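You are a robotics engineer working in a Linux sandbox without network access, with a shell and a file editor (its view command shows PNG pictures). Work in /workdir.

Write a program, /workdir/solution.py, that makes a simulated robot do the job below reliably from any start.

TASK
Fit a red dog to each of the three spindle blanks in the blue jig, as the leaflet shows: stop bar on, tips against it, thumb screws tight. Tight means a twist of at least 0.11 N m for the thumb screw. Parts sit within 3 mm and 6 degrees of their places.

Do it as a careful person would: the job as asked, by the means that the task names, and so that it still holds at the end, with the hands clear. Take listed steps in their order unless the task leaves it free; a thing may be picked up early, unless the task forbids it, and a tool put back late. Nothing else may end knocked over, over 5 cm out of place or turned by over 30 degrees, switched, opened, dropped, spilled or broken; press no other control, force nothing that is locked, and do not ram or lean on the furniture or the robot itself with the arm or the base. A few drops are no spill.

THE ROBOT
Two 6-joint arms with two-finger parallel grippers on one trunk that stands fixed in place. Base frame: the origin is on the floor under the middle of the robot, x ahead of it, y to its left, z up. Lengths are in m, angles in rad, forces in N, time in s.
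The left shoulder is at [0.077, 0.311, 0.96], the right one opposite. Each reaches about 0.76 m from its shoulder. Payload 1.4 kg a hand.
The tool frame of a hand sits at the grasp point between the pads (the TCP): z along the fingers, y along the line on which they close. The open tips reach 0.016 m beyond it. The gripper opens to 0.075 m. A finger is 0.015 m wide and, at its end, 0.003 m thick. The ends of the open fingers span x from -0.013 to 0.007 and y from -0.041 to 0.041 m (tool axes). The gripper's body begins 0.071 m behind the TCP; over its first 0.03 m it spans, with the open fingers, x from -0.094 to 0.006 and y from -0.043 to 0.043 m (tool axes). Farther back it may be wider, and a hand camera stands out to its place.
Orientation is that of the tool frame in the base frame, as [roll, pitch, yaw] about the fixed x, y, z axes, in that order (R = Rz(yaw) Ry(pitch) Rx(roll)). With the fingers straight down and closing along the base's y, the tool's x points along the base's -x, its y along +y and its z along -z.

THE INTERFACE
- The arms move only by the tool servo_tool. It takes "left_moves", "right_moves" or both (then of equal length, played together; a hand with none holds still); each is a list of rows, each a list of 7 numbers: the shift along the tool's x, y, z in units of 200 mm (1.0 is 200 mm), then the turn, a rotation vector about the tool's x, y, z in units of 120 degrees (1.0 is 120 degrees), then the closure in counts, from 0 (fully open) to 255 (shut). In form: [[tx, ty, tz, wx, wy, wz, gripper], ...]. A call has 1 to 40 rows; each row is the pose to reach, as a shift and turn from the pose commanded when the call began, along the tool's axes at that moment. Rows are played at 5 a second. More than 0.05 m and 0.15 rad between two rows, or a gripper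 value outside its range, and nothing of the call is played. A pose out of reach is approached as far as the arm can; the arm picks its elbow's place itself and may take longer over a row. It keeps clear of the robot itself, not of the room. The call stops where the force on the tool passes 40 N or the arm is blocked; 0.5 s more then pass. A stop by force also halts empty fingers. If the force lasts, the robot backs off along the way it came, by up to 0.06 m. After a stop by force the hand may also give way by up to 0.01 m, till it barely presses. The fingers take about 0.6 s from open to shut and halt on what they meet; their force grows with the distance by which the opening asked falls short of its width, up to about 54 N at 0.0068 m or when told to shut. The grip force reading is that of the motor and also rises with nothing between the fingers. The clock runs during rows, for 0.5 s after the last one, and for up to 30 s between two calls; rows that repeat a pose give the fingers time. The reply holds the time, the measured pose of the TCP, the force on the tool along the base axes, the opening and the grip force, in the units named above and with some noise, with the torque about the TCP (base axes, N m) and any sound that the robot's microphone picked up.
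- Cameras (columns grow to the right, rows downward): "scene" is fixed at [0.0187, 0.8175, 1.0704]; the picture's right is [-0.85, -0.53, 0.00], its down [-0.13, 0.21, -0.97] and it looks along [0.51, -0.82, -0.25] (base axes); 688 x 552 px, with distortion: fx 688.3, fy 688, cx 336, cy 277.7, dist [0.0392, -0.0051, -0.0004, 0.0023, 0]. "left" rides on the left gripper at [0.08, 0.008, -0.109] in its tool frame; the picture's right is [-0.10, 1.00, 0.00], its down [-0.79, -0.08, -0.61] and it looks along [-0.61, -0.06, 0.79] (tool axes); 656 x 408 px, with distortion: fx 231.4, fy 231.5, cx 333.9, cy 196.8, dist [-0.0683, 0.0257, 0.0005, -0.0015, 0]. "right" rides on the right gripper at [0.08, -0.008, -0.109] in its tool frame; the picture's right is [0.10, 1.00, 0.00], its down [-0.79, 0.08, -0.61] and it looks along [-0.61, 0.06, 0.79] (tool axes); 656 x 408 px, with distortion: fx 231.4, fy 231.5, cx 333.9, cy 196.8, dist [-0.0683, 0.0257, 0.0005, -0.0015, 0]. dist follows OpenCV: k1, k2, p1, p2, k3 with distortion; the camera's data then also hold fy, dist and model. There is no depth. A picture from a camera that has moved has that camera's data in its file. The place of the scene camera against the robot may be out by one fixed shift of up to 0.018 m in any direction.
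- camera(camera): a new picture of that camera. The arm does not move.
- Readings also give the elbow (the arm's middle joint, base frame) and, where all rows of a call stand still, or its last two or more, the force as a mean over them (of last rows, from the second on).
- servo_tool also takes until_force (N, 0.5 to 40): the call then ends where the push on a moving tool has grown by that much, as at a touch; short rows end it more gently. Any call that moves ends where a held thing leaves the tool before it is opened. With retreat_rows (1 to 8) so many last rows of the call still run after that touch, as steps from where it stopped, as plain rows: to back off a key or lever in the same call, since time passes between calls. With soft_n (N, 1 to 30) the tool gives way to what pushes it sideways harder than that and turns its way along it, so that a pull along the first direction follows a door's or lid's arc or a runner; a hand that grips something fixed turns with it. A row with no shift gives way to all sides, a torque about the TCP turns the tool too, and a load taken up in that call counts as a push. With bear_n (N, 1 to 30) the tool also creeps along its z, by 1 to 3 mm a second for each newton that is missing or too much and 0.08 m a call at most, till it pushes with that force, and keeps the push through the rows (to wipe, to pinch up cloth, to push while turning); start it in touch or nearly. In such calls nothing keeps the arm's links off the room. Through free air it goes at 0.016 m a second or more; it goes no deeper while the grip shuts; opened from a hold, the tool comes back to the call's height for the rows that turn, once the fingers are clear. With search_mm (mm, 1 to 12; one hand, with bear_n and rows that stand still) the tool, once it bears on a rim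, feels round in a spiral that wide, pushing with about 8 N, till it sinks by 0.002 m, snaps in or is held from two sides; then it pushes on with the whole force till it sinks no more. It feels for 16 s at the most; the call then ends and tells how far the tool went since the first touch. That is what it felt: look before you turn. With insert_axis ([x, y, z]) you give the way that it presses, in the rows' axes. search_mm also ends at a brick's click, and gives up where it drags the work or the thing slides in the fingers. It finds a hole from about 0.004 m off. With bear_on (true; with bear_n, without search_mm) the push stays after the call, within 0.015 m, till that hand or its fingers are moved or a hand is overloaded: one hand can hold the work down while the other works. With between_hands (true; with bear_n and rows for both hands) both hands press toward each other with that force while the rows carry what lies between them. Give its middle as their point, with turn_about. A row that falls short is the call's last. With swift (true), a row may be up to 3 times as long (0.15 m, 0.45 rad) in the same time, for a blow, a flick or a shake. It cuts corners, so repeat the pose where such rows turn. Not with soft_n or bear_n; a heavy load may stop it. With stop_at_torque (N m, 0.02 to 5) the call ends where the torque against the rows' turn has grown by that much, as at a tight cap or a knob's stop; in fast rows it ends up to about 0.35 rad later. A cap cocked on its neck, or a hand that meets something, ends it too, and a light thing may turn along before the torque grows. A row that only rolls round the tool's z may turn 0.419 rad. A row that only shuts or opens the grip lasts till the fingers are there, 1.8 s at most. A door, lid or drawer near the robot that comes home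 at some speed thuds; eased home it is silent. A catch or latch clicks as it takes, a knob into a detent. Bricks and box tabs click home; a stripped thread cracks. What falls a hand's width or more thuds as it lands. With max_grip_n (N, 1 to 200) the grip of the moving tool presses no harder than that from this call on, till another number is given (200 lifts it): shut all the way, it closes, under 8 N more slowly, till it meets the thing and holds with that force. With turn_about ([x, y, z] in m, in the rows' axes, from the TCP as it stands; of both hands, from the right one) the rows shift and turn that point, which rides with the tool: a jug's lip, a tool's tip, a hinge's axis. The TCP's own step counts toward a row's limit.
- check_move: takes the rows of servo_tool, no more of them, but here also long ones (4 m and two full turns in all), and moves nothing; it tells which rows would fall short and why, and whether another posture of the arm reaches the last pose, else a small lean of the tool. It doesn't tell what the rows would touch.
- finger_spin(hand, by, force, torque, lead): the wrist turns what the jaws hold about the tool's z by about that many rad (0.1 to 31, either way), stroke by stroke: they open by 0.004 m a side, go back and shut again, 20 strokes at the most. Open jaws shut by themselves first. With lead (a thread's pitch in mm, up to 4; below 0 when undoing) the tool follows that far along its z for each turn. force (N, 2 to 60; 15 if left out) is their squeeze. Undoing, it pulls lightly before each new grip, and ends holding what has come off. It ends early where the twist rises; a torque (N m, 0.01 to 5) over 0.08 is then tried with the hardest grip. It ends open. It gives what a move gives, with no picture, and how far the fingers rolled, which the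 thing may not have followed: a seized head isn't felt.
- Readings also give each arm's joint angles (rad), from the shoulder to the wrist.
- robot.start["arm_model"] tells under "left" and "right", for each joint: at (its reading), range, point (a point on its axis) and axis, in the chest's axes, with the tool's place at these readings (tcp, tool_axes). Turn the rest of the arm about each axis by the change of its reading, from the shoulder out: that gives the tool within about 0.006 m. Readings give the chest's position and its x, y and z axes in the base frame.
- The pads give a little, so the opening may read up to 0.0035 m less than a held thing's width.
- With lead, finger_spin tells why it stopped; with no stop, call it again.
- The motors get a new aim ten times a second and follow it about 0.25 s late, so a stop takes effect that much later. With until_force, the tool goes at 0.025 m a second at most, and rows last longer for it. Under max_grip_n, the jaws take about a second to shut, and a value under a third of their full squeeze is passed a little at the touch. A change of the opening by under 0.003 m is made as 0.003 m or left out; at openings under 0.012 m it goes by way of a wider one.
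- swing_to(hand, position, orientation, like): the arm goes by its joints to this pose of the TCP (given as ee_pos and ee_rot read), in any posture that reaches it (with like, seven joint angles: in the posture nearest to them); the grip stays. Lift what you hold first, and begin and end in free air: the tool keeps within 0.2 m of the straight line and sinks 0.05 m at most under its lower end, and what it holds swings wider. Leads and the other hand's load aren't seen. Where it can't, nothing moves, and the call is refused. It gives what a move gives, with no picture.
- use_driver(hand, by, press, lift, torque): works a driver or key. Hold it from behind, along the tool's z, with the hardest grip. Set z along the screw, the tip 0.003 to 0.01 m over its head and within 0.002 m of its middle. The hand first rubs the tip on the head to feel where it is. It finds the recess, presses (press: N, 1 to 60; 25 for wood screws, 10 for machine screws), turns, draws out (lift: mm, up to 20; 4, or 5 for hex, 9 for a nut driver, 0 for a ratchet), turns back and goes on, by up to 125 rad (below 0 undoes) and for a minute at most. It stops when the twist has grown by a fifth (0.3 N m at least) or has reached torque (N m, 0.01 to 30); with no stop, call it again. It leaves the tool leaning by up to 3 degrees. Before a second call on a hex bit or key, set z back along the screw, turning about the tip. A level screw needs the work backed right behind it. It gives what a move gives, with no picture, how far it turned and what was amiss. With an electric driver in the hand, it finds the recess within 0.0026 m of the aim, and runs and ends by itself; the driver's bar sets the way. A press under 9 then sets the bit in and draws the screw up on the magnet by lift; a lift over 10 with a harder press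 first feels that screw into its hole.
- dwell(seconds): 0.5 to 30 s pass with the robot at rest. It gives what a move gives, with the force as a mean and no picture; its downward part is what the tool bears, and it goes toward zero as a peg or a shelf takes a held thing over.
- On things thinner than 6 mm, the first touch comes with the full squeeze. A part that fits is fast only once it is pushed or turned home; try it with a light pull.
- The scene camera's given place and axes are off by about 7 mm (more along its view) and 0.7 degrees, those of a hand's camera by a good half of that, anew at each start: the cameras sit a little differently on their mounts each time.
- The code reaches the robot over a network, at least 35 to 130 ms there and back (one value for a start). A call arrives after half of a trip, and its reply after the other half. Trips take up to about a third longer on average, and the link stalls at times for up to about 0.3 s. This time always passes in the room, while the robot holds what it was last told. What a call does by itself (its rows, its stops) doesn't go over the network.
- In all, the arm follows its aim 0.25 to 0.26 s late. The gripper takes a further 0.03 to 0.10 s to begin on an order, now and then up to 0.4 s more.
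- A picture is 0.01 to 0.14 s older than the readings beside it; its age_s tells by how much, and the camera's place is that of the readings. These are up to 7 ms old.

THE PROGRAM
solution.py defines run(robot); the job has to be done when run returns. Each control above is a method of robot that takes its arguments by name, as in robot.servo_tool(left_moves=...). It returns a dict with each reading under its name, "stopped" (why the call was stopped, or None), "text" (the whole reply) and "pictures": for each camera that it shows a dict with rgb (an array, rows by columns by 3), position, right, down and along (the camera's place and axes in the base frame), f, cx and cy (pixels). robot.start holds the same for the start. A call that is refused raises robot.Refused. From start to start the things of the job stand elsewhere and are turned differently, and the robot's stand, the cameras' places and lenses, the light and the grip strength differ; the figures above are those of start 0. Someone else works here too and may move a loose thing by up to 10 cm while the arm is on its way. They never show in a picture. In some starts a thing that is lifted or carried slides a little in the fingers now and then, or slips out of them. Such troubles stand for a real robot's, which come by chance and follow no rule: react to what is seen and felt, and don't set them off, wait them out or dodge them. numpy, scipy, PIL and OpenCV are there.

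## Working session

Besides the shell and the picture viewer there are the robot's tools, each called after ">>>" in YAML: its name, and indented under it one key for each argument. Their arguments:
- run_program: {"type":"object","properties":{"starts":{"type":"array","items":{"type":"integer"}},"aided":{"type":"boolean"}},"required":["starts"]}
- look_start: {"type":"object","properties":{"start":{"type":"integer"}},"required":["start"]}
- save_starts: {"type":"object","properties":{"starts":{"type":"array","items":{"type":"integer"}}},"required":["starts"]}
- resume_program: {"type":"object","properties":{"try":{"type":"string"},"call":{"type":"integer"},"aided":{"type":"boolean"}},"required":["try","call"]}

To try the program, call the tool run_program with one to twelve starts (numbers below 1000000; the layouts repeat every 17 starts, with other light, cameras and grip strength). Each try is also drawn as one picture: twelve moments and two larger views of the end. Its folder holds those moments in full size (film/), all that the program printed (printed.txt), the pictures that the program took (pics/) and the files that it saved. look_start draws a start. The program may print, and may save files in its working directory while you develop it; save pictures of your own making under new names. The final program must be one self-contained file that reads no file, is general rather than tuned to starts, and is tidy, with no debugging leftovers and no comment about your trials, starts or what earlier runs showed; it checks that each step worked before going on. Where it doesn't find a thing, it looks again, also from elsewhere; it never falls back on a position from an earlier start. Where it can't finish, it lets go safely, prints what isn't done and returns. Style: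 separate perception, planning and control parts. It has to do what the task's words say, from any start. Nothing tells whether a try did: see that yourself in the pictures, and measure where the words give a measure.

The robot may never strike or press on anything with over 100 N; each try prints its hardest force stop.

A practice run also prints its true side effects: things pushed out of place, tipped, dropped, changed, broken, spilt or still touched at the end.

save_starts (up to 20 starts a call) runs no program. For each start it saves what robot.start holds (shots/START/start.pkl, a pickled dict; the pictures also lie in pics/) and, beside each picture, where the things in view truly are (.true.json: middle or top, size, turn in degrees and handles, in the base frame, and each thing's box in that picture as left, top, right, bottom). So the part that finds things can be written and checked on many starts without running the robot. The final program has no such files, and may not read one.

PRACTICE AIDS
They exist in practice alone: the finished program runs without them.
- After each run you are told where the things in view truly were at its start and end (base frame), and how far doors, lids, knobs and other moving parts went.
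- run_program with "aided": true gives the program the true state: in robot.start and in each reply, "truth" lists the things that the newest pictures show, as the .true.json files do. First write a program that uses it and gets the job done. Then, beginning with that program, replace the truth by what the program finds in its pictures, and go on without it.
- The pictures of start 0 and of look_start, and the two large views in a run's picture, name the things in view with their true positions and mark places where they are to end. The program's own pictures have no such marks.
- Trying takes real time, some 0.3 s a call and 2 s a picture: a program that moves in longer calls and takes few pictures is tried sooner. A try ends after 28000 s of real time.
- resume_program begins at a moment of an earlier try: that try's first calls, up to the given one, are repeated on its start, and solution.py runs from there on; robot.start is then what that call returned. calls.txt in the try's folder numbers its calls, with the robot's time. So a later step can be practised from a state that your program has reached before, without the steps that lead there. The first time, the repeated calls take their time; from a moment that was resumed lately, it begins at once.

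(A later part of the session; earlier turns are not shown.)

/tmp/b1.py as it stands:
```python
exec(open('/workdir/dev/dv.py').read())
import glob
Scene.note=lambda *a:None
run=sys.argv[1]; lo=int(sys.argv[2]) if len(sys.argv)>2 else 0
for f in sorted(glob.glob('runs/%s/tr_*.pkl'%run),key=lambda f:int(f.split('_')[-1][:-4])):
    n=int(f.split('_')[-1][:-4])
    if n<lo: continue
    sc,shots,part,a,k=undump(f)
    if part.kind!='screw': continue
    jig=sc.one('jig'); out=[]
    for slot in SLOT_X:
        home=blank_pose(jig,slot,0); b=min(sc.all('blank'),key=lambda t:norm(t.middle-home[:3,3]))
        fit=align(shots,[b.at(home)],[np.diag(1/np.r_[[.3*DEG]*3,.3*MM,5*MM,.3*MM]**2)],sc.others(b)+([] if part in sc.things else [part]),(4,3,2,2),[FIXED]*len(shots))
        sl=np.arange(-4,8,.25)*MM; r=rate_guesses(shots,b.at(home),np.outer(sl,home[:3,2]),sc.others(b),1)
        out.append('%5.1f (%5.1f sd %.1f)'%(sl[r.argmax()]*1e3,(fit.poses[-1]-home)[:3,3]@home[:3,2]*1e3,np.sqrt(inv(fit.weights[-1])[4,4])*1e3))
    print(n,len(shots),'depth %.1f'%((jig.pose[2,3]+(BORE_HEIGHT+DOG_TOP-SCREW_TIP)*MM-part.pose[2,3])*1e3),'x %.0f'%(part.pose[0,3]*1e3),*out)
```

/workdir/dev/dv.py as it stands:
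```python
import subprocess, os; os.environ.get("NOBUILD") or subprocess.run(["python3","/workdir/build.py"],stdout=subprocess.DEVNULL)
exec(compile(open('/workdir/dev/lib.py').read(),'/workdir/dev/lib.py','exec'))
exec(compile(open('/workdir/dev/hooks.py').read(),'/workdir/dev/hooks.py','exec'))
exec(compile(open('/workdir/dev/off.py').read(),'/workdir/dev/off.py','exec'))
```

>>> run_program:
  starts: [62,63,64,65,66,67,68,69,70,71]

```text
start 62: the program ran to its end; ended at 2137 s after 978 calls; force stops 0; side effects: none; picture: runs/044_start62/film.png
truly, at the start (base frame, m): stop bar middle [0.617, 0.294, 0.761], turned -90.0 degrees; carrier dog middle [0.529, 0.383, 0.784], turned -89.0 degrees; spindle blank middle [0.514, -0.135, 0.77], turned 130.0 degrees; carrier dog middle [0.53, 0.323, 0.784], turned -89.0 degrees; spindle blank middle [0.556, -0.163, 0.77], turned 57.0 degrees; carrier dog middle [0.531, 0.263, 0.784], turned -89.0 degrees; spindle blank middle [0.598, -0.19, 0.77], turned -17.0 degrees; thumb screw middle [0.371, 0.378, 0.751], turned 125.0 degrees; thumb screw middle [0.397, 0.316, 0.751], turned -130.0 degrees; thumb screw middle [0.512, 0.203, 0.751], turned -105.0 degrees; dog board middle [0.53, 0.323, 0.763], turned -89.0 degrees
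truly, at the end (base frame, m): stop bar middle [0.54, 0.164, 0.795], turned -90.0 degrees; carrier dog middle [0.485, 0.138, 0.785], turned -93.0 degrees; spindle blank middle [0.485, 0.087, 0.798], turned 0.0 degrees; carrier dog middle [0.54, 0.138, 0.785], turned -93.0 degrees; spindle blank middle [0.54, 0.086, 0.798], turned 0.0 degrees; carrier dog middle [0.595, 0.138, 0.785], turned -92.0 degrees; spindle blank middle [0.595, 0.086, 0.798], turned 0.0 degrees; thumb screw middle [0.595, 0.138, 0.82], turned 177.0 degrees; thumb screw middle [0.485, 0.138, 0.82], turned 87.0 degrees; thumb screw middle [0.54, 0.138, 0.82], turned 63.0 degrees; dog board middle [0.53, 0.323, 0.763], turned -89.0 degrees
survey@64 . stop_bar@100 . fdog@135 . mdog@178 . ndog@213 s-0.8 fblank@263 s-1.2 mblank@320 s-0.8 nblank@368 .. s-0.8 T27:0.24/0.25 fscrew@552 aside .. s-0.5 T27:0.21/0.22 mscrew@774 aside . s-0.8 T27:0.22/0.22 nscrew@977 end@978 
SUMMARY all done clock 2136.6 cpu 277 MB 323

start 63: the program ran to its end; ended at 2103 s after 1069 calls; force stops 0; side effects: none; picture: runs/044_start63/film.png
truly, at the start (base frame, m): stop bar middle [0.658, 0.179, 0.761], turned 49.0 degrees; carrier dog middle [0.55, 0.235, 0.784], turned -90.0 degrees; spindle blank middle [0.444, -0.319, 0.77], turned 176.0 degrees; carrier dog middle [0.55, 0.175, 0.784], turned -90.0 degrees; spindle blank middle [0.493, -0.309, 0.77], turned 102.0 degrees; carrier dog middle [0.55, 0.115, 0.784], turned -90.0 degrees; spindle blank middle [0.542, -0.298, 0.77], turned 28.0 degrees; thumb screw middle [0.462, 0.308, 0.751], turned -12.0 degrees; thumb screw middle [0.406, 0.212, 0.751], turned -170.0 degrees; thumb screw middle [0.427, 0.134, 0.751], turned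 114.0 degrees; blank board middle [0.493, -0.309, 0.755], turned -78.0 degrees; dog board middle [0.55, 0.175, 0.763], turned -90.0 degrees
truly, at the end (base frame, m): stop bar middle [0.54, 0.014, 0.795], turned 89.0 degrees; carrier dog middle [0.595, -0.012, 0.785], turned -93.0 degrees; spindle blank middle [0.485, -0.063, 0.798], turned 0.0 degrees; carrier dog middle [0.485, -0.012, 0.785], turned -93.0 degrees; spindle blank middle [0.54, -0.064, 0.798], turned 0.0 degrees; carrier dog middle [0.54, -0.012, 0.785], turned -92.0 degrees; spindle blank middle [0.595, -0.068, 0.798], turned 0.0 degrees; thumb screw middle [0.54, -0.012, 0.82], turned -45.0 degrees; thumb screw middle [0.595, -0.012, 0.82], turned 102.0 degrees; thumb screw middle [0.485, -0.012, 0.82], turned -141.0 degrees; blank board middle [0.494, -0.309, 0.755], turned -78.0 degrees
survey@64 . stop_bar@108 . fdog@145 .. mdog@188 . ndog@223 s-1.2 fblank@279 s-0.8 mblank@326 s0.0 nblank@373 !!far thumb screw: the screw is not where it was@381
 aside search search search search ... s-1.2 T27:0.13/0.19 T36:0.21/0.26 fscrew@671 .. s-0.5 T27:0.13/0.16 T36:0.24/0.27 mscrew@882 . s-0.2 T27:0.15/0.19 T36:0.27/0.32 nscrew@1068 end@1069 
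SUMMARY all done clock 2102.6 cpu 268 MB 324

start 64: the program ran to its end; ended at 2115 s after 1086 calls; force stops 0; side effects: none; picture: runs/044_start64/film.png
truly, at the start (base frame, m): stop bar middle [0.64, 0.276, 0.761], turned 167.0 degrees; carrier dog middle [0.58, 0.308, 0.784], turned -97.0 degrees; spindle blank middle [0.407, -0.24, 0.77], turned 171.0 degrees; carrier dog middle [0.573, 0.249, 0.784], turned -97.0 degrees; spindle blank middle [0.456, -0.234, 0.77], turned 97.0 degrees; carrier dog middle [0.565, 0.189, 0.784], turned -97.0 degrees; spindle blank middle [0.506, -0.228, 0.77], turned 23.0 degrees; thumb screw middle [0.524, 0.403, 0.751], turned -69.0 degrees; thumb screw middle [0.454, 0.269, 0.751], turned -143.0 degrees; thumb screw middle [0.384, 0.155, 0.751], turned -156.0 degrees; blank board middle [0.456, -0.234, 0.755], turned -83.0 degrees; dog board middle [0.573, 0.249, 0.763], turned -97.0 degrees
truly, at the end (base frame, m): stop bar middle [0.54, 0.064, 0.795], turned 90.0 degrees; carrier dog middle [0.54, 0.038, 0.785], turned -93.0 degrees; spindle blank middle [0.54, -0.014, 0.798], turned 0.0 degrees; carrier dog middle [0.595, 0.038, 0.785], turned -93.0 degrees; spindle blank middle [0.595, -0.014, 0.798], turned 180.0 degrees; carrier dog middle [0.485, 0.038, 0.785], turned -93.0 degrees; spindle blank middle [0.485, -0.014, 0.798], turned 0.0 degrees; thumb screw middle [0.485, 0.038, 0.82], turned -144.0 degrees; thumb screw middle [0.54, 0.038, 0.82], turned 102.0 degrees; thumb screw middle [0.595, 0.038, 0.82], turned 66.0 degrees; blank board middle [0.456, -0.234, 0.755], turned -83.0 degrees; dog board middle [0.572, 0.249, 0.763], turned -97.0 degrees
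survey@64 .. stop_bar@110 . fdog@147 . mdog@192 . ndog@237 aside !![#289 servo_tool: stopped in row 7 (left hand): the held thing left the tool; the commanded pose is now the measured one] !!far blank: the left arm was stopped (stopped in row 7 (left hand): the held thing left the tool; the commanded pose is now the measured one)@290
 search s-0.5 fblank@347 s-1.2 mblank@400 s-0.2 nblank@455 . s-1.5 T27:0.34/0.28 fscrew@665 !!middle thumb screw: the hand does not get to the screw@689
 ... s-1.0 T27:0.22/0.2 mscrew@886 aside !![#904 servo_tool: stopped in row 10 (left hand): the held thing left the tool; the commanded pose is now the measured one] !!near thumb screw: the left arm was stopped (stopped in row 10 (left hand): the held thing left the tool; the commanded pose is now the measured one)@905
 search ... s-0.8 T27:0.24/0.3 nscrew@1085 end@1086 
SUMMARY all done clock 2114.5 cpu 310 MB 329

start 65: the program ran to its end; ended at 2091 s after 1036 calls; force stops 0; side effects: none; picture: runs/044_start65/film.png
truly, at the start (base frame, m): stop bar middle [0.619, 0.216, 0.761], turned 6.0 degrees; carrier dog middle [0.543, 0.268, 0.784], turned -84.0 degrees; spindle blank middle [0.505, -0.274, 0.77], turned 155.0 degrees; carrier dog middle [0.549, 0.208, 0.784], turned -84.0 degrees; spindle blank middle [0.554, -0.282, 0.77], turned 81.0 degrees; carrier dog middle [0.555, 0.149, 0.784], turned -84.0 degrees; spindle blank middle [0.603, -0.29, 0.77], turned 7.0 degrees; thumb screw middle [0.44, 0.227, 0.754], turned 116.0 degrees; thumb screw middle [0.382, 0.179, 0.751], turned -150.0 degrees; thumb screw middle [0.43, 0.02, 0.757], turned -166.0 degrees; dog board middle [0.549, 0.208, 0.763], turned -84.0 degrees; blank board middle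 [0.554, -0.282, 0.755], turned -99.0 degrees
truly, at the end (base frame, m): stop bar middle [0.54, 0.015, 0.795], turned 90.0 degrees; carrier dog middle [0.54, -0.012, 0.785], turned -93.0 degrees; spindle blank middle [0.54, -0.063, 0.798], turned 0.0 degrees; carrier dog middle [0.485, -0.012, 0.785], turned -93.0 degrees; spindle blank middle [0.595, -0.063, 0.798], turned 0.0 degrees; carrier dog middle [0.595, -0.012, 0.785], turned -93.0 degrees; spindle blank middle [0.485, -0.063, 0.798], turned -180.0 degrees; thumb screw middle [0.54, -0.012, 0.82], turned 77.0 degrees; thumb screw middle [0.485, -0.012, 0.82], turned -109.0 degrees; thumb screw middle [0.595, -0.012, 0.82], turned 38.0 degrees; blank board middle [0.554, -0.282, 0.755], turned -99.0 degrees; dog board middle [0.549, 0.209, 0.763], turned -84.0 degrees
survey@64 . stop_bar@100 . fdog@143 .. mdog@196 . ndog@241 s-1.2 fblank@293 s0.0 mblank@338 s-1.5 nblank@387 aside . s-1.0 T27:0.24/0.17 T36:0.34/0.24 fscrew@635 .. s-0.8 T27:0.25/0.29 mscrew@842 .. s-0.2 T27:0.26/0.28 nscrew@1035 end@1036 
SUMMARY all done clock 2091.0 cpu 267 MB 314

start 66: the program ran to its end; ended at 2051 s after 1024 calls; force stops 0; side effects: none; picture: runs/044_start66/film.png
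truly, at the start (base frame, m): stop bar middle [0.612, 0.279, 0.76], turned -73.0 degrees; carrier dog middle [0.498, 0.275, 0.784], turned -76.0 degrees; spindle blank middle [0.528, -0.292, 0.77], turned 143.0 degrees; carrier dog middle [0.512, 0.216, 0.784], turned -76.0 degrees; spindle blank middle [0.575, -0.31, 0.77], turned 70.0 degrees; carrier dog middle [0.527, 0.158, 0.784], turned -76.0 degrees; spindle blank middle [0.622, -0.327, 0.77], turned -4.0 degrees; thumb screw middle [0.381, 0.278, 0.754], turned -173.0 degrees; thumb screw middle [0.373, 0.144, 0.751], turned 21.0 degrees; thumb screw middle [0.527, 0.09, 0.751], turned -125.0 degrees; dog board middle [0.512, 0.216, 0.763], turned -76.0 degrees
truly, at the end (base frame, m): stop bar middle [0.54, 0.015, 0.795], turned -90.0 degrees; carrier dog middle [0.54, -0.012, 0.785], turned -93.0 degrees; spindle blank middle [0.485, -0.063, 0.798], turned -180.0 degrees; carrier dog middle [0.595, -0.012, 0.785], turned -93.0 degrees; spindle blank middle [0.54, -0.063, 0.798], turned 0.0 degrees; carrier dog middle [0.485, -0.012, 0.785], turned -93.0 degrees; spindle blank middle [0.595, -0.063, 0.798], turned -180.0 degrees; thumb screw middle [0.595, -0.012, 0.82], turned 101.0 degrees; thumb screw middle [0.54, -0.012, 0.82], turned -154.0 degrees; thumb screw middle [0.485, -0.012, 0.82], turned 74.0 degrees; dog board middle [0.512, 0.216, 0.763], turned -76.0 degrees; blank board middle [0.574, -0.309, 0.755], turned -110.0 degrees
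survey@64 . stop_bar@108 . fdog@147 . mdog@182 .. ndog@233 s-1.5 fblank@289 s-0.5 mblank@344 s-0.5 nblank@391 . s-0.2 T27:0.24/0.17 T36:0.21/0.28 fscrew@623 ..... !!middle thumb screw: the screw does not find its hole@691
 . s-0.8 T27:0.21/0.23 mscrew@858 . s-0.2 T27:0.2/0.2 nscrew@1023 end@1024 
SUMMARY all done clock 2050.7 cpu 248 MB 323

start 67: the program ran to its end; ended at 2580 s after 1234 calls; force stops 0; side effects: none; picture: runs/044_start67/film.png
truly, at the start (base frame, m): stop bar middle [0.542, 0.265, 0.748], turned 35.0 degrees; carrier dog middle [0.375, 0.274, 0.784], turned -58.0 degrees; spindle blank middle [0.444, -0.21, 0.77], turned 164.0 degrees; carrier dog middle [0.407, 0.223, 0.784], turned -58.0 degrees; spindle blank middle [0.494, -0.21, 0.77], turned 90.0 degrees; carrier dog middle [0.439, 0.172, 0.784], turned -58.0 degrees; spindle blank middle [0.544, -0.209, 0.77], turned 16.0 degrees; thumb screw middle [0.264, 0.221, 0.751], turned 150.0 degrees; thumb screw middle [0.38, 0.197, 0.761], turned 17.0 degrees; thumb screw middle [0.348, 0.049, 0.751], turned 67.0 degrees; dog board middle [0.407, 0.223, 0.763], turned -58.0 degrees; blank board middle [0.494, -0.21, 0.755], turned -90.0 degrees
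truly, at the end (base frame, m): stop bar middle [0.54, 0.065, 0.795], turned -90.0 degrees; carrier dog middle [0.595, 0.038, 0.785], turned -93.0 degrees; spindle blank middle [0.54, -0.013, 0.798], turned 0.0 degrees; carrier dog middle [0.485, 0.038, 0.785], turned -93.0 degrees; spindle blank middle [0.595, -0.013, 0.798], turned 0.0 degrees; carrier dog middle [0.54, 0.038, 0.785], turned -93.0 degrees; spindle blank middle [0.485, -0.013, 0.798], turned -180.0 degrees; thumb screw middle [0.485, 0.038, 0.82], turned -86.0 degrees; thumb screw middle [0.595, 0.038, 0.82], turned 97.0 degrees; thumb screw middle [0.54, 0.038, 0.82], turned -13.0 degrees; dog board middle [0.407, 0.223, 0.763], turned -58.0 degrees; blank board middle [0.493, -0.21, 0.755], turned -90.0 degrees
survey@64 aside !!stop bar: no clear path@104
 !!stop bar: no clear path@115
 !!stop bar: no clear path@126
 !!stop bar: no clear path@137
 !!stop bar: no clear path@148
 !!stop bar: no clear path@159
 !!stop bar: no clear path@170
 !!stop bar: no clear path@181
 !!stop bar: no clear path@192
 !!stop bar: no clear path@203
 !!stop bar: no clear path@214
 . stop_bar@262 . fdog@308 . mdog@345 . ndog@382 s-1.5 fblank@438 s-0.2 mblank@493 s-0.2 nblank@548 aside .. s-0.5 T27:0.05/0.04 T27:0.02/0.06 T27:0.04/0.04 T27:0.02/0.02 T27:0.2/0.18 T36:0.26/0.2 fscrew@817 .. s-1.0 T27:0.18/0.21 T36:0.22/0.22 mscrew@1031 !!near thumb screw: the screw is not where it was@1038
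 ... s-0.8 T27:0.2/0.21 T36:0.21/0.21 nscrew@1233 end@1234 
SUMMARY all done clock 2579.9 cpu 514 MB 335

start 68: the program ran to its end; ended at 2377 s after 1185 calls; force stops 0; side effects: none; picture: runs/044_start68/film.png
truly, at the start (base frame, m): stop bar middle [0.605, 0.275, 0.761], turned -4.0 degrees; carrier dog middle [0.54, 0.34, 0.784], turned -94.0 degrees; spindle blank middle [0.517, -0.192, 0.77], turned 147.0 degrees; carrier dog middle [0.535, 0.28, 0.784], turned -94.0 degrees; spindle blank middle [0.565, -0.206, 0.77], turned 73.0 degrees; carrier dog middle [0.531, 0.22, 0.784], turned -94.0 degrees; spindle blank middle [0.613, -0.221, 0.77], turned 0.0 degrees; thumb screw middle [0.422, 0.458, 0.751], turned 104.0 degrees; thumb screw middle [0.38, 0.369, 0.751], turned -44.0 degrees; thumb screw middle [0.383, 0.174, 0.751], turned -163.0 degrees; blank board middle [0.565, -0.206, 0.755], turned -107.0 degrees; dog board middle [0.535, 0.28, 0.763], turned -94.0 degrees
truly, at the end (base frame, m): stop bar middle [0.54, 0.114, 0.795], turned 90.0 degrees; carrier dog middle [0.485, 0.088, 0.785], turned -93.0 degrees; spindle blank middle [0.54, 0.036, 0.798], turned 0.0 degrees; carrier dog middle [0.54, 0.088, 0.785], turned -93.0 degrees; spindle blank middle [0.595, 0.036, 0.798], turned 0.0 degrees; carrier dog middle [0.595, 0.088, 0.785], turned -93.0 degrees; spindle blank middle [0.485, 0.036, 0.798], turned 0.0 degrees; thumb screw middle [0.595, 0.088, 0.82], turned 77.0 degrees; thumb screw middle [0.54, 0.088, 0.82], turned 78.0 degrees; thumb screw middle [0.485, 0.088, 0.82], turned 173.0 degrees; dog board middle [0.535, 0.281, 0.763], turned -94.0 degrees
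survey@64 . stop_bar@108 .. fdog@161 . mdog@196 . ndog@233 aside s-1.0 fblank@322 s-0.5 mblank@371 s-0.5 nblank@428 aside ... s-0.5 T27:0.18/0.21 T36:0.25/0.27 fscrew@671 aside .. s-1.0 T27:0.22/0.23 mscrew@896 !![#924 servo_tool: stopped in row 15 (left hand): the held thing left the tool; the commanded pose is now the measured one] !!near thumb screw: the left arm was stopped (stopped in row 15 (left hand): the held thing left the tool; the commanded pose is now the measured one)@925
 search aside !![#965 servo_tool: stopped in row 4 (left hand): the held thing left the tool; the commanded pose is now the measured one] !!near thumb screw: the left arm was stopped (stopped in row 4 (left hand): the held thing left the tool; the commanded pose is now the measured one)@966
 search aside . s-1.2 T27:0.2/0.26 nscrew@1184 end@1185 
SUMMARY all done clock 2376.9 cpu 365 MB 328

start 69: the program ran to its end; ended at 2099 s after 1085 calls; force stops 0; side effects: none; picture: runs/044_start69/film.png
truly, at the start (base frame, m): stop bar middle [0.644, 0.175, 0.761], turned -17.0 degrees; carrier dog middle [0.595, 0.253, 0.784], turned -107.0 degrees; spindle blank middle [0.485, -0.311, 0.77], turned 165.0 degrees; carrier dog middle [0.577, 0.195, 0.784], turned -107.0 degrees; spindle blank middle [0.534, -0.31, 0.77], turned 92.0 degrees; carrier dog middle [0.56, 0.138, 0.784], turned -107.0 degrees; spindle blank middle [0.584, -0.308, 0.77], turned 18.0 degrees; thumb screw middle [0.389, 0.202, 0.751], turned -142.0 degrees; thumb screw middle [0.422, 0.155, 0.751], turned -96.0 degrees; thumb screw middle [0.474, 0.193, 0.758], turned 72.0 degrees; blank board middle [0.534, -0.31, 0.755], turned -88.0 degrees; dog board middle [0.577, 0.195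, 0.763], turned -107.0 degrees
truly, at the end (base frame, m): stop bar middle [0.54, 0.015, 0.795], turned -90.0 degrees; carrier dog middle [0.595, -0.012, 0.785], turned -93.0 degrees; spindle blank middle [0.54, -0.063, 0.798], turned 0.0 degrees; carrier dog middle [0.485, -0.012, 0.785], turned -91.0 degrees; spindle blank middle [0.595, -0.064, 0.798], turned 0.0 degrees; carrier dog middle [0.54, -0.012, 0.785], turned -92.0 degrees; spindle blank middle [0.485, -0.063, 0.798], turned -180.0 degrees; thumb screw middle [0.485, -0.012, 0.82], turned 67.0 degrees; thumb screw middle [0.54, -0.012, 0.82], turned -120.0 degrees; thumb screw middle [0.595, -0.012, 0.82], turned -151.0 degrees; blank board middle [0.534, -0.31, 0.755], turned -88.0 degrees
survey@64 . stop_bar@106 aside .. fdog@173 .. mdog@226 . ndog@261 s-0.8 fblank@317 s0.2 mblank@372 s-1.0 nblank@427 aside . s-1.2 T27:0.2/0.19 T36:0.2/0.23 fscrew@682 search search search . s-0.8 T27:0.26/0.27 mscrew@898 . s-0.5 T27:0.03/0.07 T27:0.04/0.04 T27:0.03/-0.01 T27:0.03/0.02 T27:0.14/0.17 T36:0.2/0.21 nscrew@1084 end@1085 
SUMMARY all done clock 2098.5 cpu 282 MB 322

start 70: the program ran to its end; ended at 2199 s after 1085 calls; force stops 0; side effects: none; picture: runs/044_start70/film.png
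truly, at the start (base frame, m): stop bar middle [0.682, 0.193, 0.759], turned -97.0 degrees; carrier dog middle [0.552, 0.214, 0.784], turned -83.0 degrees; spindle blank middle [0.427, -0.308, 0.77], turned 152.0 degrees; carrier dog middle [0.559, 0.155, 0.784], turned -83.0 degrees; spindle blank middle [0.476, -0.318, 0.77], turned 78.0 degrees; carrier dog middle [0.567, 0.095, 0.784], turned -83.0 degrees; spindle blank middle [0.525, -0.328, 0.77], turned 5.0 degrees; thumb screw middle [0.4, 0.182, 0.751], turned -142.0 degrees; thumb screw middle [0.525, 0.113, 0.758], turned 98.0 degrees; thumb screw middle [0.484, 0.006, 0.757], turned 77.0 degrees; blank board middle [0.476, -0.318, 0.755], turned -102.0 degrees; dog board middle [0.559, 0.155, 0.763], turned -83.0 degrees
truly, at the end (base frame, m): stop bar middle [0.54, -0.036, 0.795], turned -90.0 degrees; carrier dog middle [0.595, -0.062, 0.785], turned -93.0 degrees; spindle blank middle [0.485, -0.114, 0.798], turned 0.0 degrees; carrier dog middle [0.54, -0.062, 0.785], turned -93.0 degrees; spindle blank middle [0.54, -0.114, 0.798], turned 0.0 degrees; carrier dog middle [0.485, -0.062, 0.785], turned -93.0 degrees; spindle blank middle [0.595, -0.114, 0.798], turned 0.0 degrees; thumb screw middle [0.485, -0.062, 0.82], turned 124.0 degrees; thumb screw middle [0.595, -0.062, 0.82], turned -130.0 degrees; thumb screw middle [0.54, -0.062, 0.82], turned -169.0 degrees; blank board middle [0.476, -0.318, 0.755], turned -102.0 degrees
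survey@64 . stop_bar@104 . fdog@143 . mdog@180 . ndog@217 s-1.2 fblank@273 s-0.8 mblank@324 s-0.2 nblank@371 aside . s-1.0 T27:0.13/0.28 T36:0.17/0.25 T45:0.26/0.3 fscrew@621 !!middle thumb screw: the screw is not where it was@632
 !!middle thumb screw: the screw is not where it was@643
 aside ..... s-0.5 T27:0.21/0.25 mscrew@862 !!near thumb screw: the jaws did not meet the screw as planned@890
 aside . s-0.8 T27:0.24/0.23 nscrew@1084 end@1085 
SUMMARY all done clock 2198.6 cpu 340 MB 321

start 71: the program ran to its end; ended at 2069 s after 1031 calls; force stops 0; side effects: none; picture: runs/044_start71/film.png
truly, at the start (base frame, m): stop bar middle [0.566, 0.269, 0.761], turned 13.0 degrees; carrier dog middle [0.462, 0.309, 0.784], turned -87.0 degrees; spindle blank middle [0.507, -0.229, 0.77], turned 150.0 degrees; carrier dog middle [0.465, 0.249, 0.784], turned -87.0 degrees; spindle blank middle [0.555, -0.241, 0.77], turned 76.0 degrees; carrier dog middle [0.469, 0.189, 0.784], turned -87.0 degrees; spindle blank middle [0.604, -0.253, 0.77], turned 2.0 degrees; thumb screw middle [0.356, 0.444, 0.751], turned 87.0 degrees; thumb screw middle [0.42, 0.276, 0.758], turned 97.0 degrees; thumb screw middle [0.353, 0.123, 0.751], turned -100.0 degrees; dog board middle [0.465, 0.249, 0.763], turned -87.0 degrees; blank board middle [0.555, -0.241, 0.755], turned -104.0 degrees
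truly, at the end (base frame, m): stop bar middle [0.54, 0.065, 0.795], turned 90.0 degrees; carrier dog middle [0.54, 0.038, 0.785], turned -93.0 degrees; spindle blank middle [0.595, -0.013, 0.798], turned 0.0 degrees; carrier dog middle [0.485, 0.038, 0.785], turned -93.0 degrees; spindle blank middle [0.54, -0.013, 0.798], turned 0.0 degrees; carrier dog middle [0.595, 0.038, 0.785], turned -93.0 degrees; spindle blank middle [0.485, -0.013, 0.798], turned -180.0 degrees; thumb screw middle [0.54, 0.038, 0.82], turned -136.0 degrees; thumb screw middle [0.595, 0.038, 0.82], turned 154.0 degrees; thumb screw middle [0.485, 0.038, 0.82], turned -125.0 degrees; dog board middle [0.465, 0.249, 0.763], turned -87.0 degrees; blank board middle [0.555, -0.241, 0.755], turned -104.0 degrees
survey@64 . stop_bar@108 . fdog@153 . mdog@192 . ndog@227 s-0.5 fblank@281 !!middle blank: the blank does not slide through the dog@311
 aside s-0.5 mblank@380 s-1.2 nblank@435 aside . s-0.8 T27:0.19/0.11 T36:0.21/0.17 T45:0.28/0.26 fscrew@687 . s-0.8 T27:0.22/0.27 mscrew@874 . s-0.2 T27:0.24/0.2 nscrew@1030 end@1031 
SUMMARY all done clock 2068.8 cpu 283 MB 332
```

```bash
cd /workdir; cat > dev/show.sh <<'E'
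#!/bin/bash
awk -v a=$2 -v b=$3 '{ if (match($0,/#[0-9]+/)) n=substr($0,RSTART+1,RLENGTH-1)+0; if (n>=a && n<=b) print }' /workdir/runs/$1/notes.txt | cut -c1-${4:-190}; echo
E
chmod +x dev/show.sh; dev/show.sh 044_start63 373 700; dev/show.sh 044_start67 64 262
```

```text
#373 short 0
checkpoint 373 near_blank clock 685.9 cpu 156
#381 adopt screw 0.003785 271 [453.5 324.8 759.2] rpy [  7.9  74.9 -74. ]
#381 adopt screw 0.853 279 [459.  396.7 751.6] rpy [  80.8   89.9 -111.6]
far thumb screw: the screw is not where it was
checkpoint 381 setback clock 702.1 cpu 162
#391 adopt screw 0.6791 328 [458.9 397.2 751.3] rpy [  0.2  87.4 165.9]
#391 plan left 0.4714 False [9.  0.  0.7] rpy [180. -78. 180.] (-0.22 0.81 1.63 0.58 1.5 -0.46)
#400 approach rot [ 0.12  0.13 -0.21] mm [-0.52 -1.13  0.25]
#401 gap 0.0207 0.022 rot [ 0.12  0.13 -0.21] mm [-0.61 -1.03  0.25]
#403 hold ((0.87 84) (0.87 84) (0.86 85) (0.88 33)) rot [-0.11  0.01 -0.52] mm [-0.95 -0.17  1.18]
#403 aside
#408 search screw [0.4  0.41]
#415 search screw [0.47 0.44]
#422 adopt screw 0.9116 147 [390.8 417.5 752.6] rpy [ 11.7  71.  105.3]
#422 search screw [0.27 0.42]
#429 search screw [0.48 0.29]
#436 adopt screw 0.7842 277 [401.3 221.1 751.1] rpy [-16.3  89.5  83.6]
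#443 adopt screw 0.7998 338 [401.5 221.5 750.9] rpy [-6.  88.7 93.2]
#443 plan left 0.9278 True [-6.6  0.   6.2] rpy [180.  54. 180.] (-0.18 0.75 2.12 0.31 0.97 1.55)
#460 approach rot [-0.55 -0.   -0.09] mm [ 0.01 -1.2   1.66]
#461 gap 0.0207 0.022 rot [-0.56  0.09 -0.16] mm [-0.29 -1.4   1.67]
#463 hold ((0.9 125) (0.91 130) (0.91 128) (0.85 130)) rot [-0.12 -2.29  0.15] mm [0.31 0.36 0.93]
#474 tip miss [3.06 0.14 0.5 ] [-0.86  0.51  0.  ] (0.42 0.92 1.32 0.04 1.01 -0.51)
#482 tip miss [ 2.82 -0.5   0.43] [-0.86  0.51  0.  ] (0.42 0.91 1.35 0.02 1.02 -0.51)
#490 tip miss [ 1.42 -0.34 -5.6 ] [-0.99 -0.16  0.  ] (0.45 0.92 1.31 0.11 1.1 -0.55)
#496 confirm screw True rot [ 1.39  0.08 -0.  ] mm [-0.01 -0.16 -0.07]
#502 pushed rot [-0.91  0.52 -0.39] mm [-0.99  2.62 -0.21] [-2.  -1.7 -0.5]
#510 short -0.00125
#510 strokes right 10.37 17
#518 stroke 8 17 0.0214 (0.03) [ 0.2 -1.2  1.1]
#522 depth 7.138
#524 stroke 8 17 0.0214 (0.02) [-2.3 -1.7 -0.5]
#528 depth 7.802
#530 stroke 8 17 0.0212 (0.01) [-1.3 -2.2  1.7]
#534 depth 7.821
#536 stroke 8 17 0.0214 (0.06) [-2.1 -3.3  0.6]
#540 depth 8.032
#542 stroke 8 17 0.0214 (0.03) [-1.4 -2.2  0.6]
#546 depth 8.321
#548 stroke 8 17 0.0212 (0.06) [-1.8 -2.6  1.5]
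#552 depth 8.443
#554 stroke 8 17 0.0212 (0.01) [-2.  -2.2  1.9]
#558 depth 8.804
#560 stroke 8 17 0.0209 (0.02) [-2.  -2.5  0.7]
#564 depth 9.179
#566 stroke 8 17 0.0212 (0.04) [-1.  -2.   1.4]
#570 depth 9.566
#572 stroke 8 17 0.0214 (0.03) [-2.  -2.2 -0.6]
#576 depth 9.642
#578 stroke 8 17 0.0212 (0.04) [-1.7 -2.3  1.1]
#582 depth 10.21
#584 stroke 8 17 0.0212 (0.03) [-1.6 -1.4  1.3]
#588 depth 10.13
#590 stroke 8 17 0.0214 (0.05) [-0.7 -2.2  0.8]
#594 depth 10.92
#596 stroke 8 17 0.0212 (0.06) [-2.6 -1.8  0.7]
#600 depth 11
#602 stroke 8 17 0.0214 (0.06) [-1.8 -2.2  1.6]
#606 depth 11.29
#608 stroke 8 17 0.0212 (0.06) [-1.8 -1.   1.9]
#612 depth 11.4
#614 stroke 8 17 0.0214 (0.03) [-2.3 -1.3  1.2]
#618 depth 11.62
#620 stroke 8 17 0.0214 (0.02) [-1.1 -3.1  1. ]
#624 depth 12.02
#626 stroke 8 17 0.0212 (0.04) [-1.8 -1.9  1.9]
#630 depth 11.99
#632 stroke 8 17 0.0212 (0.04) [-1.7 -2.   1.6]
#636 depth 13.95
#638 stroke 8 17 0.0212 (0.04) [-3.6 -2.6  2.5]
#642 depth 12.78
#644 stroke 8 17 0.0214 (0.01) [-1.4 -1.3  1.3]
#648 depth 12.98
#650 stroke 8 17 0.0214 (0.12) [-0.9 -2.1 -0.3]
#654 depth 13.22
#659 stroke 27 17 0.0207 (0.13 0.19) [ 0.5 -0.7  1.9]
#663 depth 13.43
#666 stroke 36 9 0.0207 (0.21 0.26) [ 0.7 -0.6  2.5]
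#670 depth 13.4
checkpoint 671 far_thumb_screw clock 1253.8 cpu 216
#679 adopt screw 0.7976 331 [393.2 418.  754.1] rpy [ 10.6  68.6 103.9]
#679 plan left 0.3031 True [-3.1  0.   3.9] rpy [180.  36. 180.] (-0.65 1.01 1.52 0.96 1.1 0.86)
#696 approach rot [-0.31 -0.17  0.46] mm [-0.28  1.31  2.44]
#697 gap 0.0207 0.022 rot [-0.31 -0.17  0.46] mm [-0.18  1.22  2.33]
#699 hold ((0.95 97) (0.89 95) (0.94 96) (0.72 132)) rot [-0.22 -0.2   0.16] mm [-1.35  0.36 -0.81]

#64 adopt blank 0.8192 459 [ 438.3 -217.6  770.7] rpy [174.   89.8  83.5]
#64 adopt blank 0.6755 527 [ 488.  -218.   771.6] rpy [179.3  88.7  89.3]
#64 adopt blank 0.8399 331 [ 538.5 -219.3  770.2] rpy [ -2.6  89.7 -93.9]
#64 adopt bar 0.8622 503 [542.6 256.6 749.4] rpy [-23.5  89.5  10.5]
#64 adopt dog 0.8462 507 [438.4 164.5 798.6] rpy [  0.3  -0.1 121.8]
#64 adopt dog 0.8162 468 [376.6 267.6 798.6] rpy [  0.5  -0.3 -60.7]
#64 adopt dog 0.8103 390 [407.5 216.1 798.4] rpy [ -0.7  -0.  121.1]
#64 adopt screw 0.707 363 [383.6 178.3 761.7] rpy [  2.1  88.8 -72. ]
#64 adopt screw 0.7736 455 [335.2  47.5 751.5] rpy [ -0.   87.1 154.5]
#64 adopt screw 0.7832 226 [257.9 205.3 750. ] rpy [ 69.2  87.2 -49.9]
checkpoint 64 finding_the_things clock 124.0 cpu 57
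#71 adopt bar 0.9568 555 [542.6 255.8 749.2] rpy [142.9  89.7 177.1]
#71 plan left 3.033 False [-11.   10.4  -0. ] rpy [ -90.    0. -126.] (-0.18 0.89 1.78 0.2 1 2.07)
#88 approach rot [-0.4   0.5   0.68] mm [0.95 2.89 5.42]
#89 gap 0.0216 0.022 rot [-0.47  0.52  0.65] mm [0.76 2.79 5.62]
#91 hold ((1 91) (0.94 113) (0.92 97) (0.95 167)) rot [-0.04  0.7   0.59] mm [-1.15  0.02 -0.33]
#91 aside
#103 adopt bar 0.9326 519 [458.2 520.5 812.2] rpy [90.2 -0.4 45.3]
#103 plan left 1.863 True [ -0.    8.6 -12.5] rpy [  0. -42.  90.] (-0.88 0.96 1.45 0.82 0.75 1.44)
stop bar: no clear path
checkpoint 104 setback clock 234.3 cpu 93
#114 adopt bar 0.9622 555 [458.  520.5 811.9] rpy [90.3 -0.4 45.2]
#114 plan left 3.066 True [-0.  11.  10.4] rpy [-180.   54.   90.] (-0.19 1.07 1.13 1.09 2.24 -1.01)
stop bar: no clear path
checkpoint 115 setback clock 271.8 cpu 110
#125 adopt bar 0.9708 548 [458.2 520.6 811.8] rpy [90.2 -0.4 45.2]
#125 plan left 3.14 True [ -0.   26.  -10.4] rpy [  0. -54.  90.] (-0.83 0.85 1.47 0.86 0.95 1.52)
stop bar: no clear path
checkpoint 126 setback clock 305.6 cpu 133
#136 adopt bar 0.9547 552 [458.1 520.6 811.9] rpy [90.3 -0.3 45.2]
#136 plan left 3.19 True [ -0.  -26.4 -12.5] rpy [  0. -42.  90.] (-0.88 1.05 1.44 0.75 0.75 1.44)
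stop bar: no clear path
checkpoint 137 setback clock 345.5 cpu 153
#147 adopt bar 0.9656 552 [458.  520.6 811.9] rpy [90.2 -0.4 45.1]
#147 plan left 3.86 True [ -0.   46.  -10.4] rpy [  0. -54.  90.] (-0.83 0.81 1.45 0.92 0.96 1.52)
stop bar: no clear path
checkpoint 148 setback clock 382.7 cpu 176
#158 adopt bar 0.9689 547 [458.  520.6 811.9] rpy [90.2 -0.4 45.3]
#158 plan left 4.15 True [ -0.    7.2 -13.3] rpy [  0. -36.  90.] (-0.9 1.02 1.42 0.85 0.65 1.39)
stop bar: no clear path
checkpoint 159 setback clock 422.7 cpu 197
#169 adopt bar 0.962 552 [458.  520.6 811.9] rpy [90.2 -0.4 45.1]
#169 plan left 4.206 True [ -0.  -24.   10.4] rpy [-180.   54.   90.] (-0.19 1.14 1.15 1 2.24 -1.01)
stop bar: no clear path
checkpoint 170 setback clock 460.9 cpu 214
#180 adopt bar 0.9547 552 [458.1 520.7 811.9] rpy [90.2 -0.4 45.2]
#180 plan left 4.584 True [-0.  27.   9.2] rpy [180.  60.  90.] (-0.21 0.96 1.22 1.03 2.15 -1.08)
stop bar: no clear path
checkpoint 181 setback clock 494.7 cpu 232
#191 adopt bar 0.9674 552 [458.1 520.6 811.7] rpy [90.2 -0.4 45.2]
#191 plan left 4.709 True [ -0.  -24.  -10.4] rpy [  0. -54.  90.] (-0.83 0.95 1.49 0.73 0.96 1.52)
stop bar: no clear path
checkpoint 192 setback clock 529.4 cpu 254
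#202 adopt bar 0.9583 552 [458.2 520.5 811.8] rpy [90.2 -0.4 45.2]
#202 plan left 5.153 True [ -0.   42.2 -13.3] rpy [  0. -36.  90.] (-0.9 0.94 1.41 0.93 0.65 1.39)
stop bar: no clear path
checkpoint 203 setback clock 568.2 cpu 278
#213 adopt bar 0.9655 550 [458.1 520.6 811.8] rpy [90.2 -0.4 45.2]
#213 plan left 5.301 True [-0.  -4.  10.4] rpy [-180.   54.   90.] (-0.19 1.1 1.14 1.05 2.24 -1.01)
stop bar: no clear path
checkpoint 214 setback clock 608.8 cpu 296
#224 adopt bar 0.9511 552 [458.1 520.7 811.8] rpy [90.2 -0.4 45.1]
#224 plan left 5.429 True [-0.  12.  -9.2] rpy [  0. -60.  90.] (-0.79 0.65 1.88 0.33 1.08 1.74)
#242 approach rot [0.04 0.02 0.07] mm [-0.59  1.12 -0.74]
#243 gap 0.0156 0.016 rot [-0.11  0.02  0.19] mm [-0.59  0.03 -0.63]
#245 hold ((0.64 22) (0.96 24) (1 81) (1 25)) rot [  0.86 -11.6   -0.2 ] mm [-9.43  0.01 -5.17]
#256 bar miss [-0.2   1.36 -8.59]
#262 confirm bar True rot [ 0.31  0.08 -0.24] mm [-0.14  0.2   0.21]
checkpoint 262 stop_bar clock 700.4 cpu 311
```

```bash
cd /workdir && python3 /tmp/b1.py 044_start63 440 | awk '$2==2 || NR%3==0'
```

```text
470 2 depth -10.8 x 587  -1.2 ( -0.6 sd 0.4)  -2.3 ( -0.7 sd 0.3)  -1.2 ( -1.5 sd 1.9)
474 2 depth -0.2 x 590  -3.0 ( -0.5 sd 0.3)  -0.2 ( -0.6 sd 0.3)  -1.2 ( -1.2 sd 1.9)
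478 2 depth -11.1 x 590  -1.8 ( -0.5 sd 0.3)  -1.2 ( -0.4 sd 0.3)  -1.2 ( -0.6 sd 2.2)
482 2 depth -0.3 x 590  -3.5 ( -0.5 sd 0.3)  -3.0 ( -0.6 sd 0.3)   0.0 ( -1.4 sd 1.8)
486 2 depth -10.5 x 588  -2.5 ( -0.7 sd 0.3)  -2.5 ( -0.4 sd 0.3)  -0.5 ( -2.1 sd 1.5)
490 2 depth 5.4 x 588   0.2 (  0.7 sd 0.3)  -1.5 ( -0.4 sd 0.3)   2.5 ( -0.5 sd 2.1)
496 2 depth 6.1 x 590   0.5 (  0.5 sd 0.3)  -2.3 ( -0.5 sd 0.3)  -0.2 ( -1.4 sd 1.6)
522 1 depth 6.9 x 590   1.5 (  0.0 sd 5.0)   7.8 ( -0.1 sd 5.0)   6.8 (  0.0 sd 5.0)
540 1 depth 7.8 x 590   7.2 (  0.1 sd 5.0)   7.0 ( -0.1 sd 5.0)   7.0 (  0.0 sd 5.0)
558 1 depth 8.4 x 590   2.8 (  0.5 sd 2.6)   7.8 ( -0.0 sd 5.0)   7.8 (  0.0 sd 5.0)
576 1 depth 9.6 x 590   4.2 (  0.6 sd 0.6)   5.5 ( -0.1 sd 5.0)   7.2 (  0.0 sd 5.0)
594 1 depth 10.1 x 590  -1.2 ( -0.4 sd 0.6)   4.5 ( -0.0 sd 5.0)   7.0 (  0.0 sd 5.0)
612 1 depth 11.3 x 590   4.2 ( -1.0 sd 0.4)   0.2 ( -0.1 sd 5.0)   6.0 (  0.0 sd 5.0)
630 1 depth 12.0 x 590  -0.5 ( -1.0 sd 0.4)   1.5 ( -0.8 sd 1.0)   2.3 (  0.0 sd 5.0)
648 1 depth 12.8 x 590   1.8 ( -1.0 sd 0.4)   6.0 ( -0.0 sd 0.4)   4.5 ( -0.0 sd 5.0)
670 1 depth 13.4 x 590  -0.5 ( -1.1 sd 0.4)  -1.2 ( -1.1 sd 0.4)   3.8 ( -0.0 sd 5.0)
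706 2 depth -12.9 x 533  -3.0 ( -0.9 sd 0.7)  -2.8 ( -0.7 sd 0.7)  -1.0 ( -1.2 sd 0.6)
710 2 depth -1.0 x 536  -3.5 (  0.3 sd 1.0)  -2.0 ( -0.5 sd 0.6)  -2.0 ( -2.2 sd 0.6)
714 2 depth -9.8 x 534  -4.0 ( -1.6 sd 0.8)  -1.5 ( -0.4 sd 0.6)  -0.2 ( -1.8 sd 0.7)
718 2 depth 5.8 x 532  -4.0 ( -0.1 sd 0.9)  -0.8 ( -0.7 sd 0.6)  -0.2 ( -1.6 sd 0.6)
724 2 depth 5.5 x 536  -2.5 ( -1.0 sd 0.6)  -3.3 ( -1.1 sd 0.7)  -3.5 ( -1.7 sd 0.6)
743 1 depth 7.2 x 535   5.2 (  0.0 sd 5.0)  -2.0 ( -0.1 sd 5.0)   6.0 ( -0.4 sd 5.0)
762 1 depth 7.5 x 535   5.0 (  0.1 sd 5.0)   4.0 ( -0.1 sd 5.0)   3.8 (  0.2 sd 0.4)
780 1 depth 8.4 x 535   1.2 ( -0.0 sd 5.0)   7.0 ( -0.0 sd 5.0)   5.0 ( -1.0 sd 0.3)
798 1 depth 9.3 x 535   3.3 (  0.0 sd 5.0)   7.2 ( -0.1 sd 5.0)   4.5 ( -0.2 sd 0.3)
816 1 depth 10.7 x 535   7.5 (  0.0 sd 5.0)   6.8 ( -0.0 sd 4.9)   4.2 ( -0.9 sd 0.3)
834 1 depth 11.6 x 535   6.8 (  0.1 sd 5.0)   7.8 ( -0.1 sd 5.0)   3.8 (  0.0 sd 0.4)
852 1 depth 12.5 x 535   7.5 (  0.1 sd 5.0)   6.5 ( -0.1 sd 5.0)  -1.2 ( -1.0 sd 0.3)
874 1 depth 13.1 x 535   3.8 (  0.1 sd 5.0)   6.5 ( -0.1 sd 4.9)   5.2 ( -1.0 sd 0.3)
895 1 depth 93.6 x 414  -1.5 ( -1.6 sd 0.5)  -0.5 ( -0.0 sd 5.0)   0.5 ( -0.0 sd 5.0)
917 2 depth -6.9 x 476  -4.0 ( -0.9 sd 0.3)  -1.5 ( -1.0 sd 0.3)  -1.8 ( -0.8 sd 0.2)
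921 2 depth 5.5 x 477   4.0 ( -1.3 sd 0.4)   0.0 ( -0.0 sd 0.2)   2.0 (  2.4 sd 0.3)
927 2 depth 6.5 x 479   5.2 ( -1.7 sd 0.4)   0.0 ( -0.0 sd 0.2)   2.3 (  2.3 sd 0.3)
953 1 depth 7.3 x 480   1.5 (  1.0 sd 0.9)   2.3 (  0.1 sd 5.0)   6.2 ( -0.2 sd 5.0)
971 1 depth 8.6 x 480  -4.0 (  1.5 sd 0.9)  -1.5 (  0.0 sd 5.0)   5.2 (  0.1 sd 0.5)
989 1 depth 9.7 x 480   0.5 (  1.9 sd 1.1)   2.0 (  0.1 sd 5.0)   6.0 (  0.1 sd 0.5)
1007 1 depth 11.0 x 480   3.0 ( -0.4 sd 1.1)   7.2 (  0.1 sd 4.9)   3.5 ( -1.0 sd 0.4)
1025 1 depth 12.1 x 480   2.5 (  0.4 sd 1.1)   7.0 (  0.2 sd 5.0)   3.0 ( -0.3 sd 0.3)
1043 1 depth 13.5 x 480   1.0 (  1.9 sd 1.1)   1.0 (  0.2 sd 5.0)   7.0 (  0.1 sd 0.5)
1067 1 depth 13.4 x 480   3.0 (  1.5 sd 1.0)  -2.3 (  0.1 sd 4.9)   3.8 ( -0.2 sd 0.4)
```

```bash
cd /workdir && dev/show.sh 044_start63 700 1069 | grep -v -E "stroke 8|depth"; cat dev/near.py; ls runs/044_start63/film; ls runs/044_start63/pics | tail -5
```

```text
#710 tip miss [4.32 1.45 1.12] [-0.83  0.55  0.  ] (0.51 0.83 1.33 0.34 1.21 -0.54)
#718 tip miss [-1.06  0.76 -6.46] [-0.83  0.55  0.  ] (0.52 0.83 1.36 0.32 1.22 -0.52)
#724 confirm screw True rot [ 1.49 -0.36  0.  ] mm [ 0.11 -0.95 -0.28]
#730 pushed rot [-1.44  0.37 -0.34] mm [-1.15  2.1   0.13] [-1.9 -2.6  0.7]
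#738 short -0.0005
#738 strokes right 14.2 21
#870 stroke 27 21 0.0209 (0.13 0.16) [-1.8 -0.7  1.5]
#877 stroke 36 9 0.0207 (0.24 0.27) [3.3 0.9 2.3]
checkpoint 882 middle_thumb_screw clock 1686.9 cpu 242
#890 adopt screw 0.6115 363 [413.4 127.2 750.5] rpy [-36.1  89.7 166. ]
#890 plan left 2.357 True [10.5  0.   3.9] rpy [180. -60. 180.] (0.56 0.61 2.03 0.19 1.97 0.88)
#907 approach rot [ 0.13  0.1  -0.21] mm [-1.1  -0.97 -1.04]
#908 gap 0.0207 0.022 rot [ 0.13  0.1  -0.21] mm [-1.2  -1.07 -1.04]
#910 hold ((0.81 54) (0.95 19) (0.77 53) (0.66 56)) rot [-0.48  0.89 -0.8 ] mm [ 1.25 -0.1   0.  ]
#921 tip miss [-2.21 -0.36 -5.6 ] [-0.8  0.6  0. ] (0.99 1.07 1.35 0.51 2.65 -1.72)
#927 confirm screw True rot [1.3  1.08 0.  ] mm [ 0.08  0.53 -0.51]
#933 pushed rot [-0.94  0.29 -0.09] mm [-0.77  2.4   0.61] [-1.2 -2.1  0.8]
#941 short -0.00025
#941 strokes right 19.71 25
#1056 stroke 27 25 0.0207 (0.15 0.19) [ 0.6 -0.1  0.5]
#1063 stroke 36 9 0.0207 (0.27 0.32) [1.5 0.6 1.3]
checkpoint 1068 near_thumb_screw clock 2098.3 cpu 268
checkpoint 1069 end clock 2102.6 cpu 268

"""near.py RUN CALL [before] [after]: montage of the pictures around a call"""
import sys,glob,os,cv2,numpy as np
run,call=sys.argv[1],int(sys.argv[2]); b=int(sys.argv[3]) if len(sys.argv)>3 else 4; a=int(sys.argv[4]) if len(sys.argv)>4 else 2
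cams=[int(l.split()[0]) for l in open('runs/%s/calls.txt'%run) if l.split()[-1]=='camera']
fs=sorted((f for f in glob.glob('runs/%s/pics/*.png'%run) if not os.path.basename(f).startswith('000')),key=lambda f:int(os.path.basename(f).split('_')[0]))
k=sum(c<=call for c in cams); ims=[]
for c,f in list(zip(cams,fs))[max(k-b,0):k+a]:
    i=(255*(cv2.imread(f)/255.)**.75).astype('uint8'); cv2.putText(i,'call %d %s'%(c,os.path.basename(f)),(5,20),0,0.6,(0,255,255),2); ims.append(i)
if len(ims)%2: ims.append(0*ims[0])
cv2.imwrite('/tmp/a.png',np.vstack([np.hstack(ims[i:i+2]) for i in range(0,len(ims),2)])); print(len(cams),len(fs))
00_0s.png
01_54s.png
02_108s.png
03_215s.png
04_334s.png
05_526s.png
06_735s.png
07_958s.png
08_1184s.png
09_1459s.png
10_1795s.png
11_2103s.png
988_left.png
989_right.json
989_right.png
993_right.json
993_right.png
```

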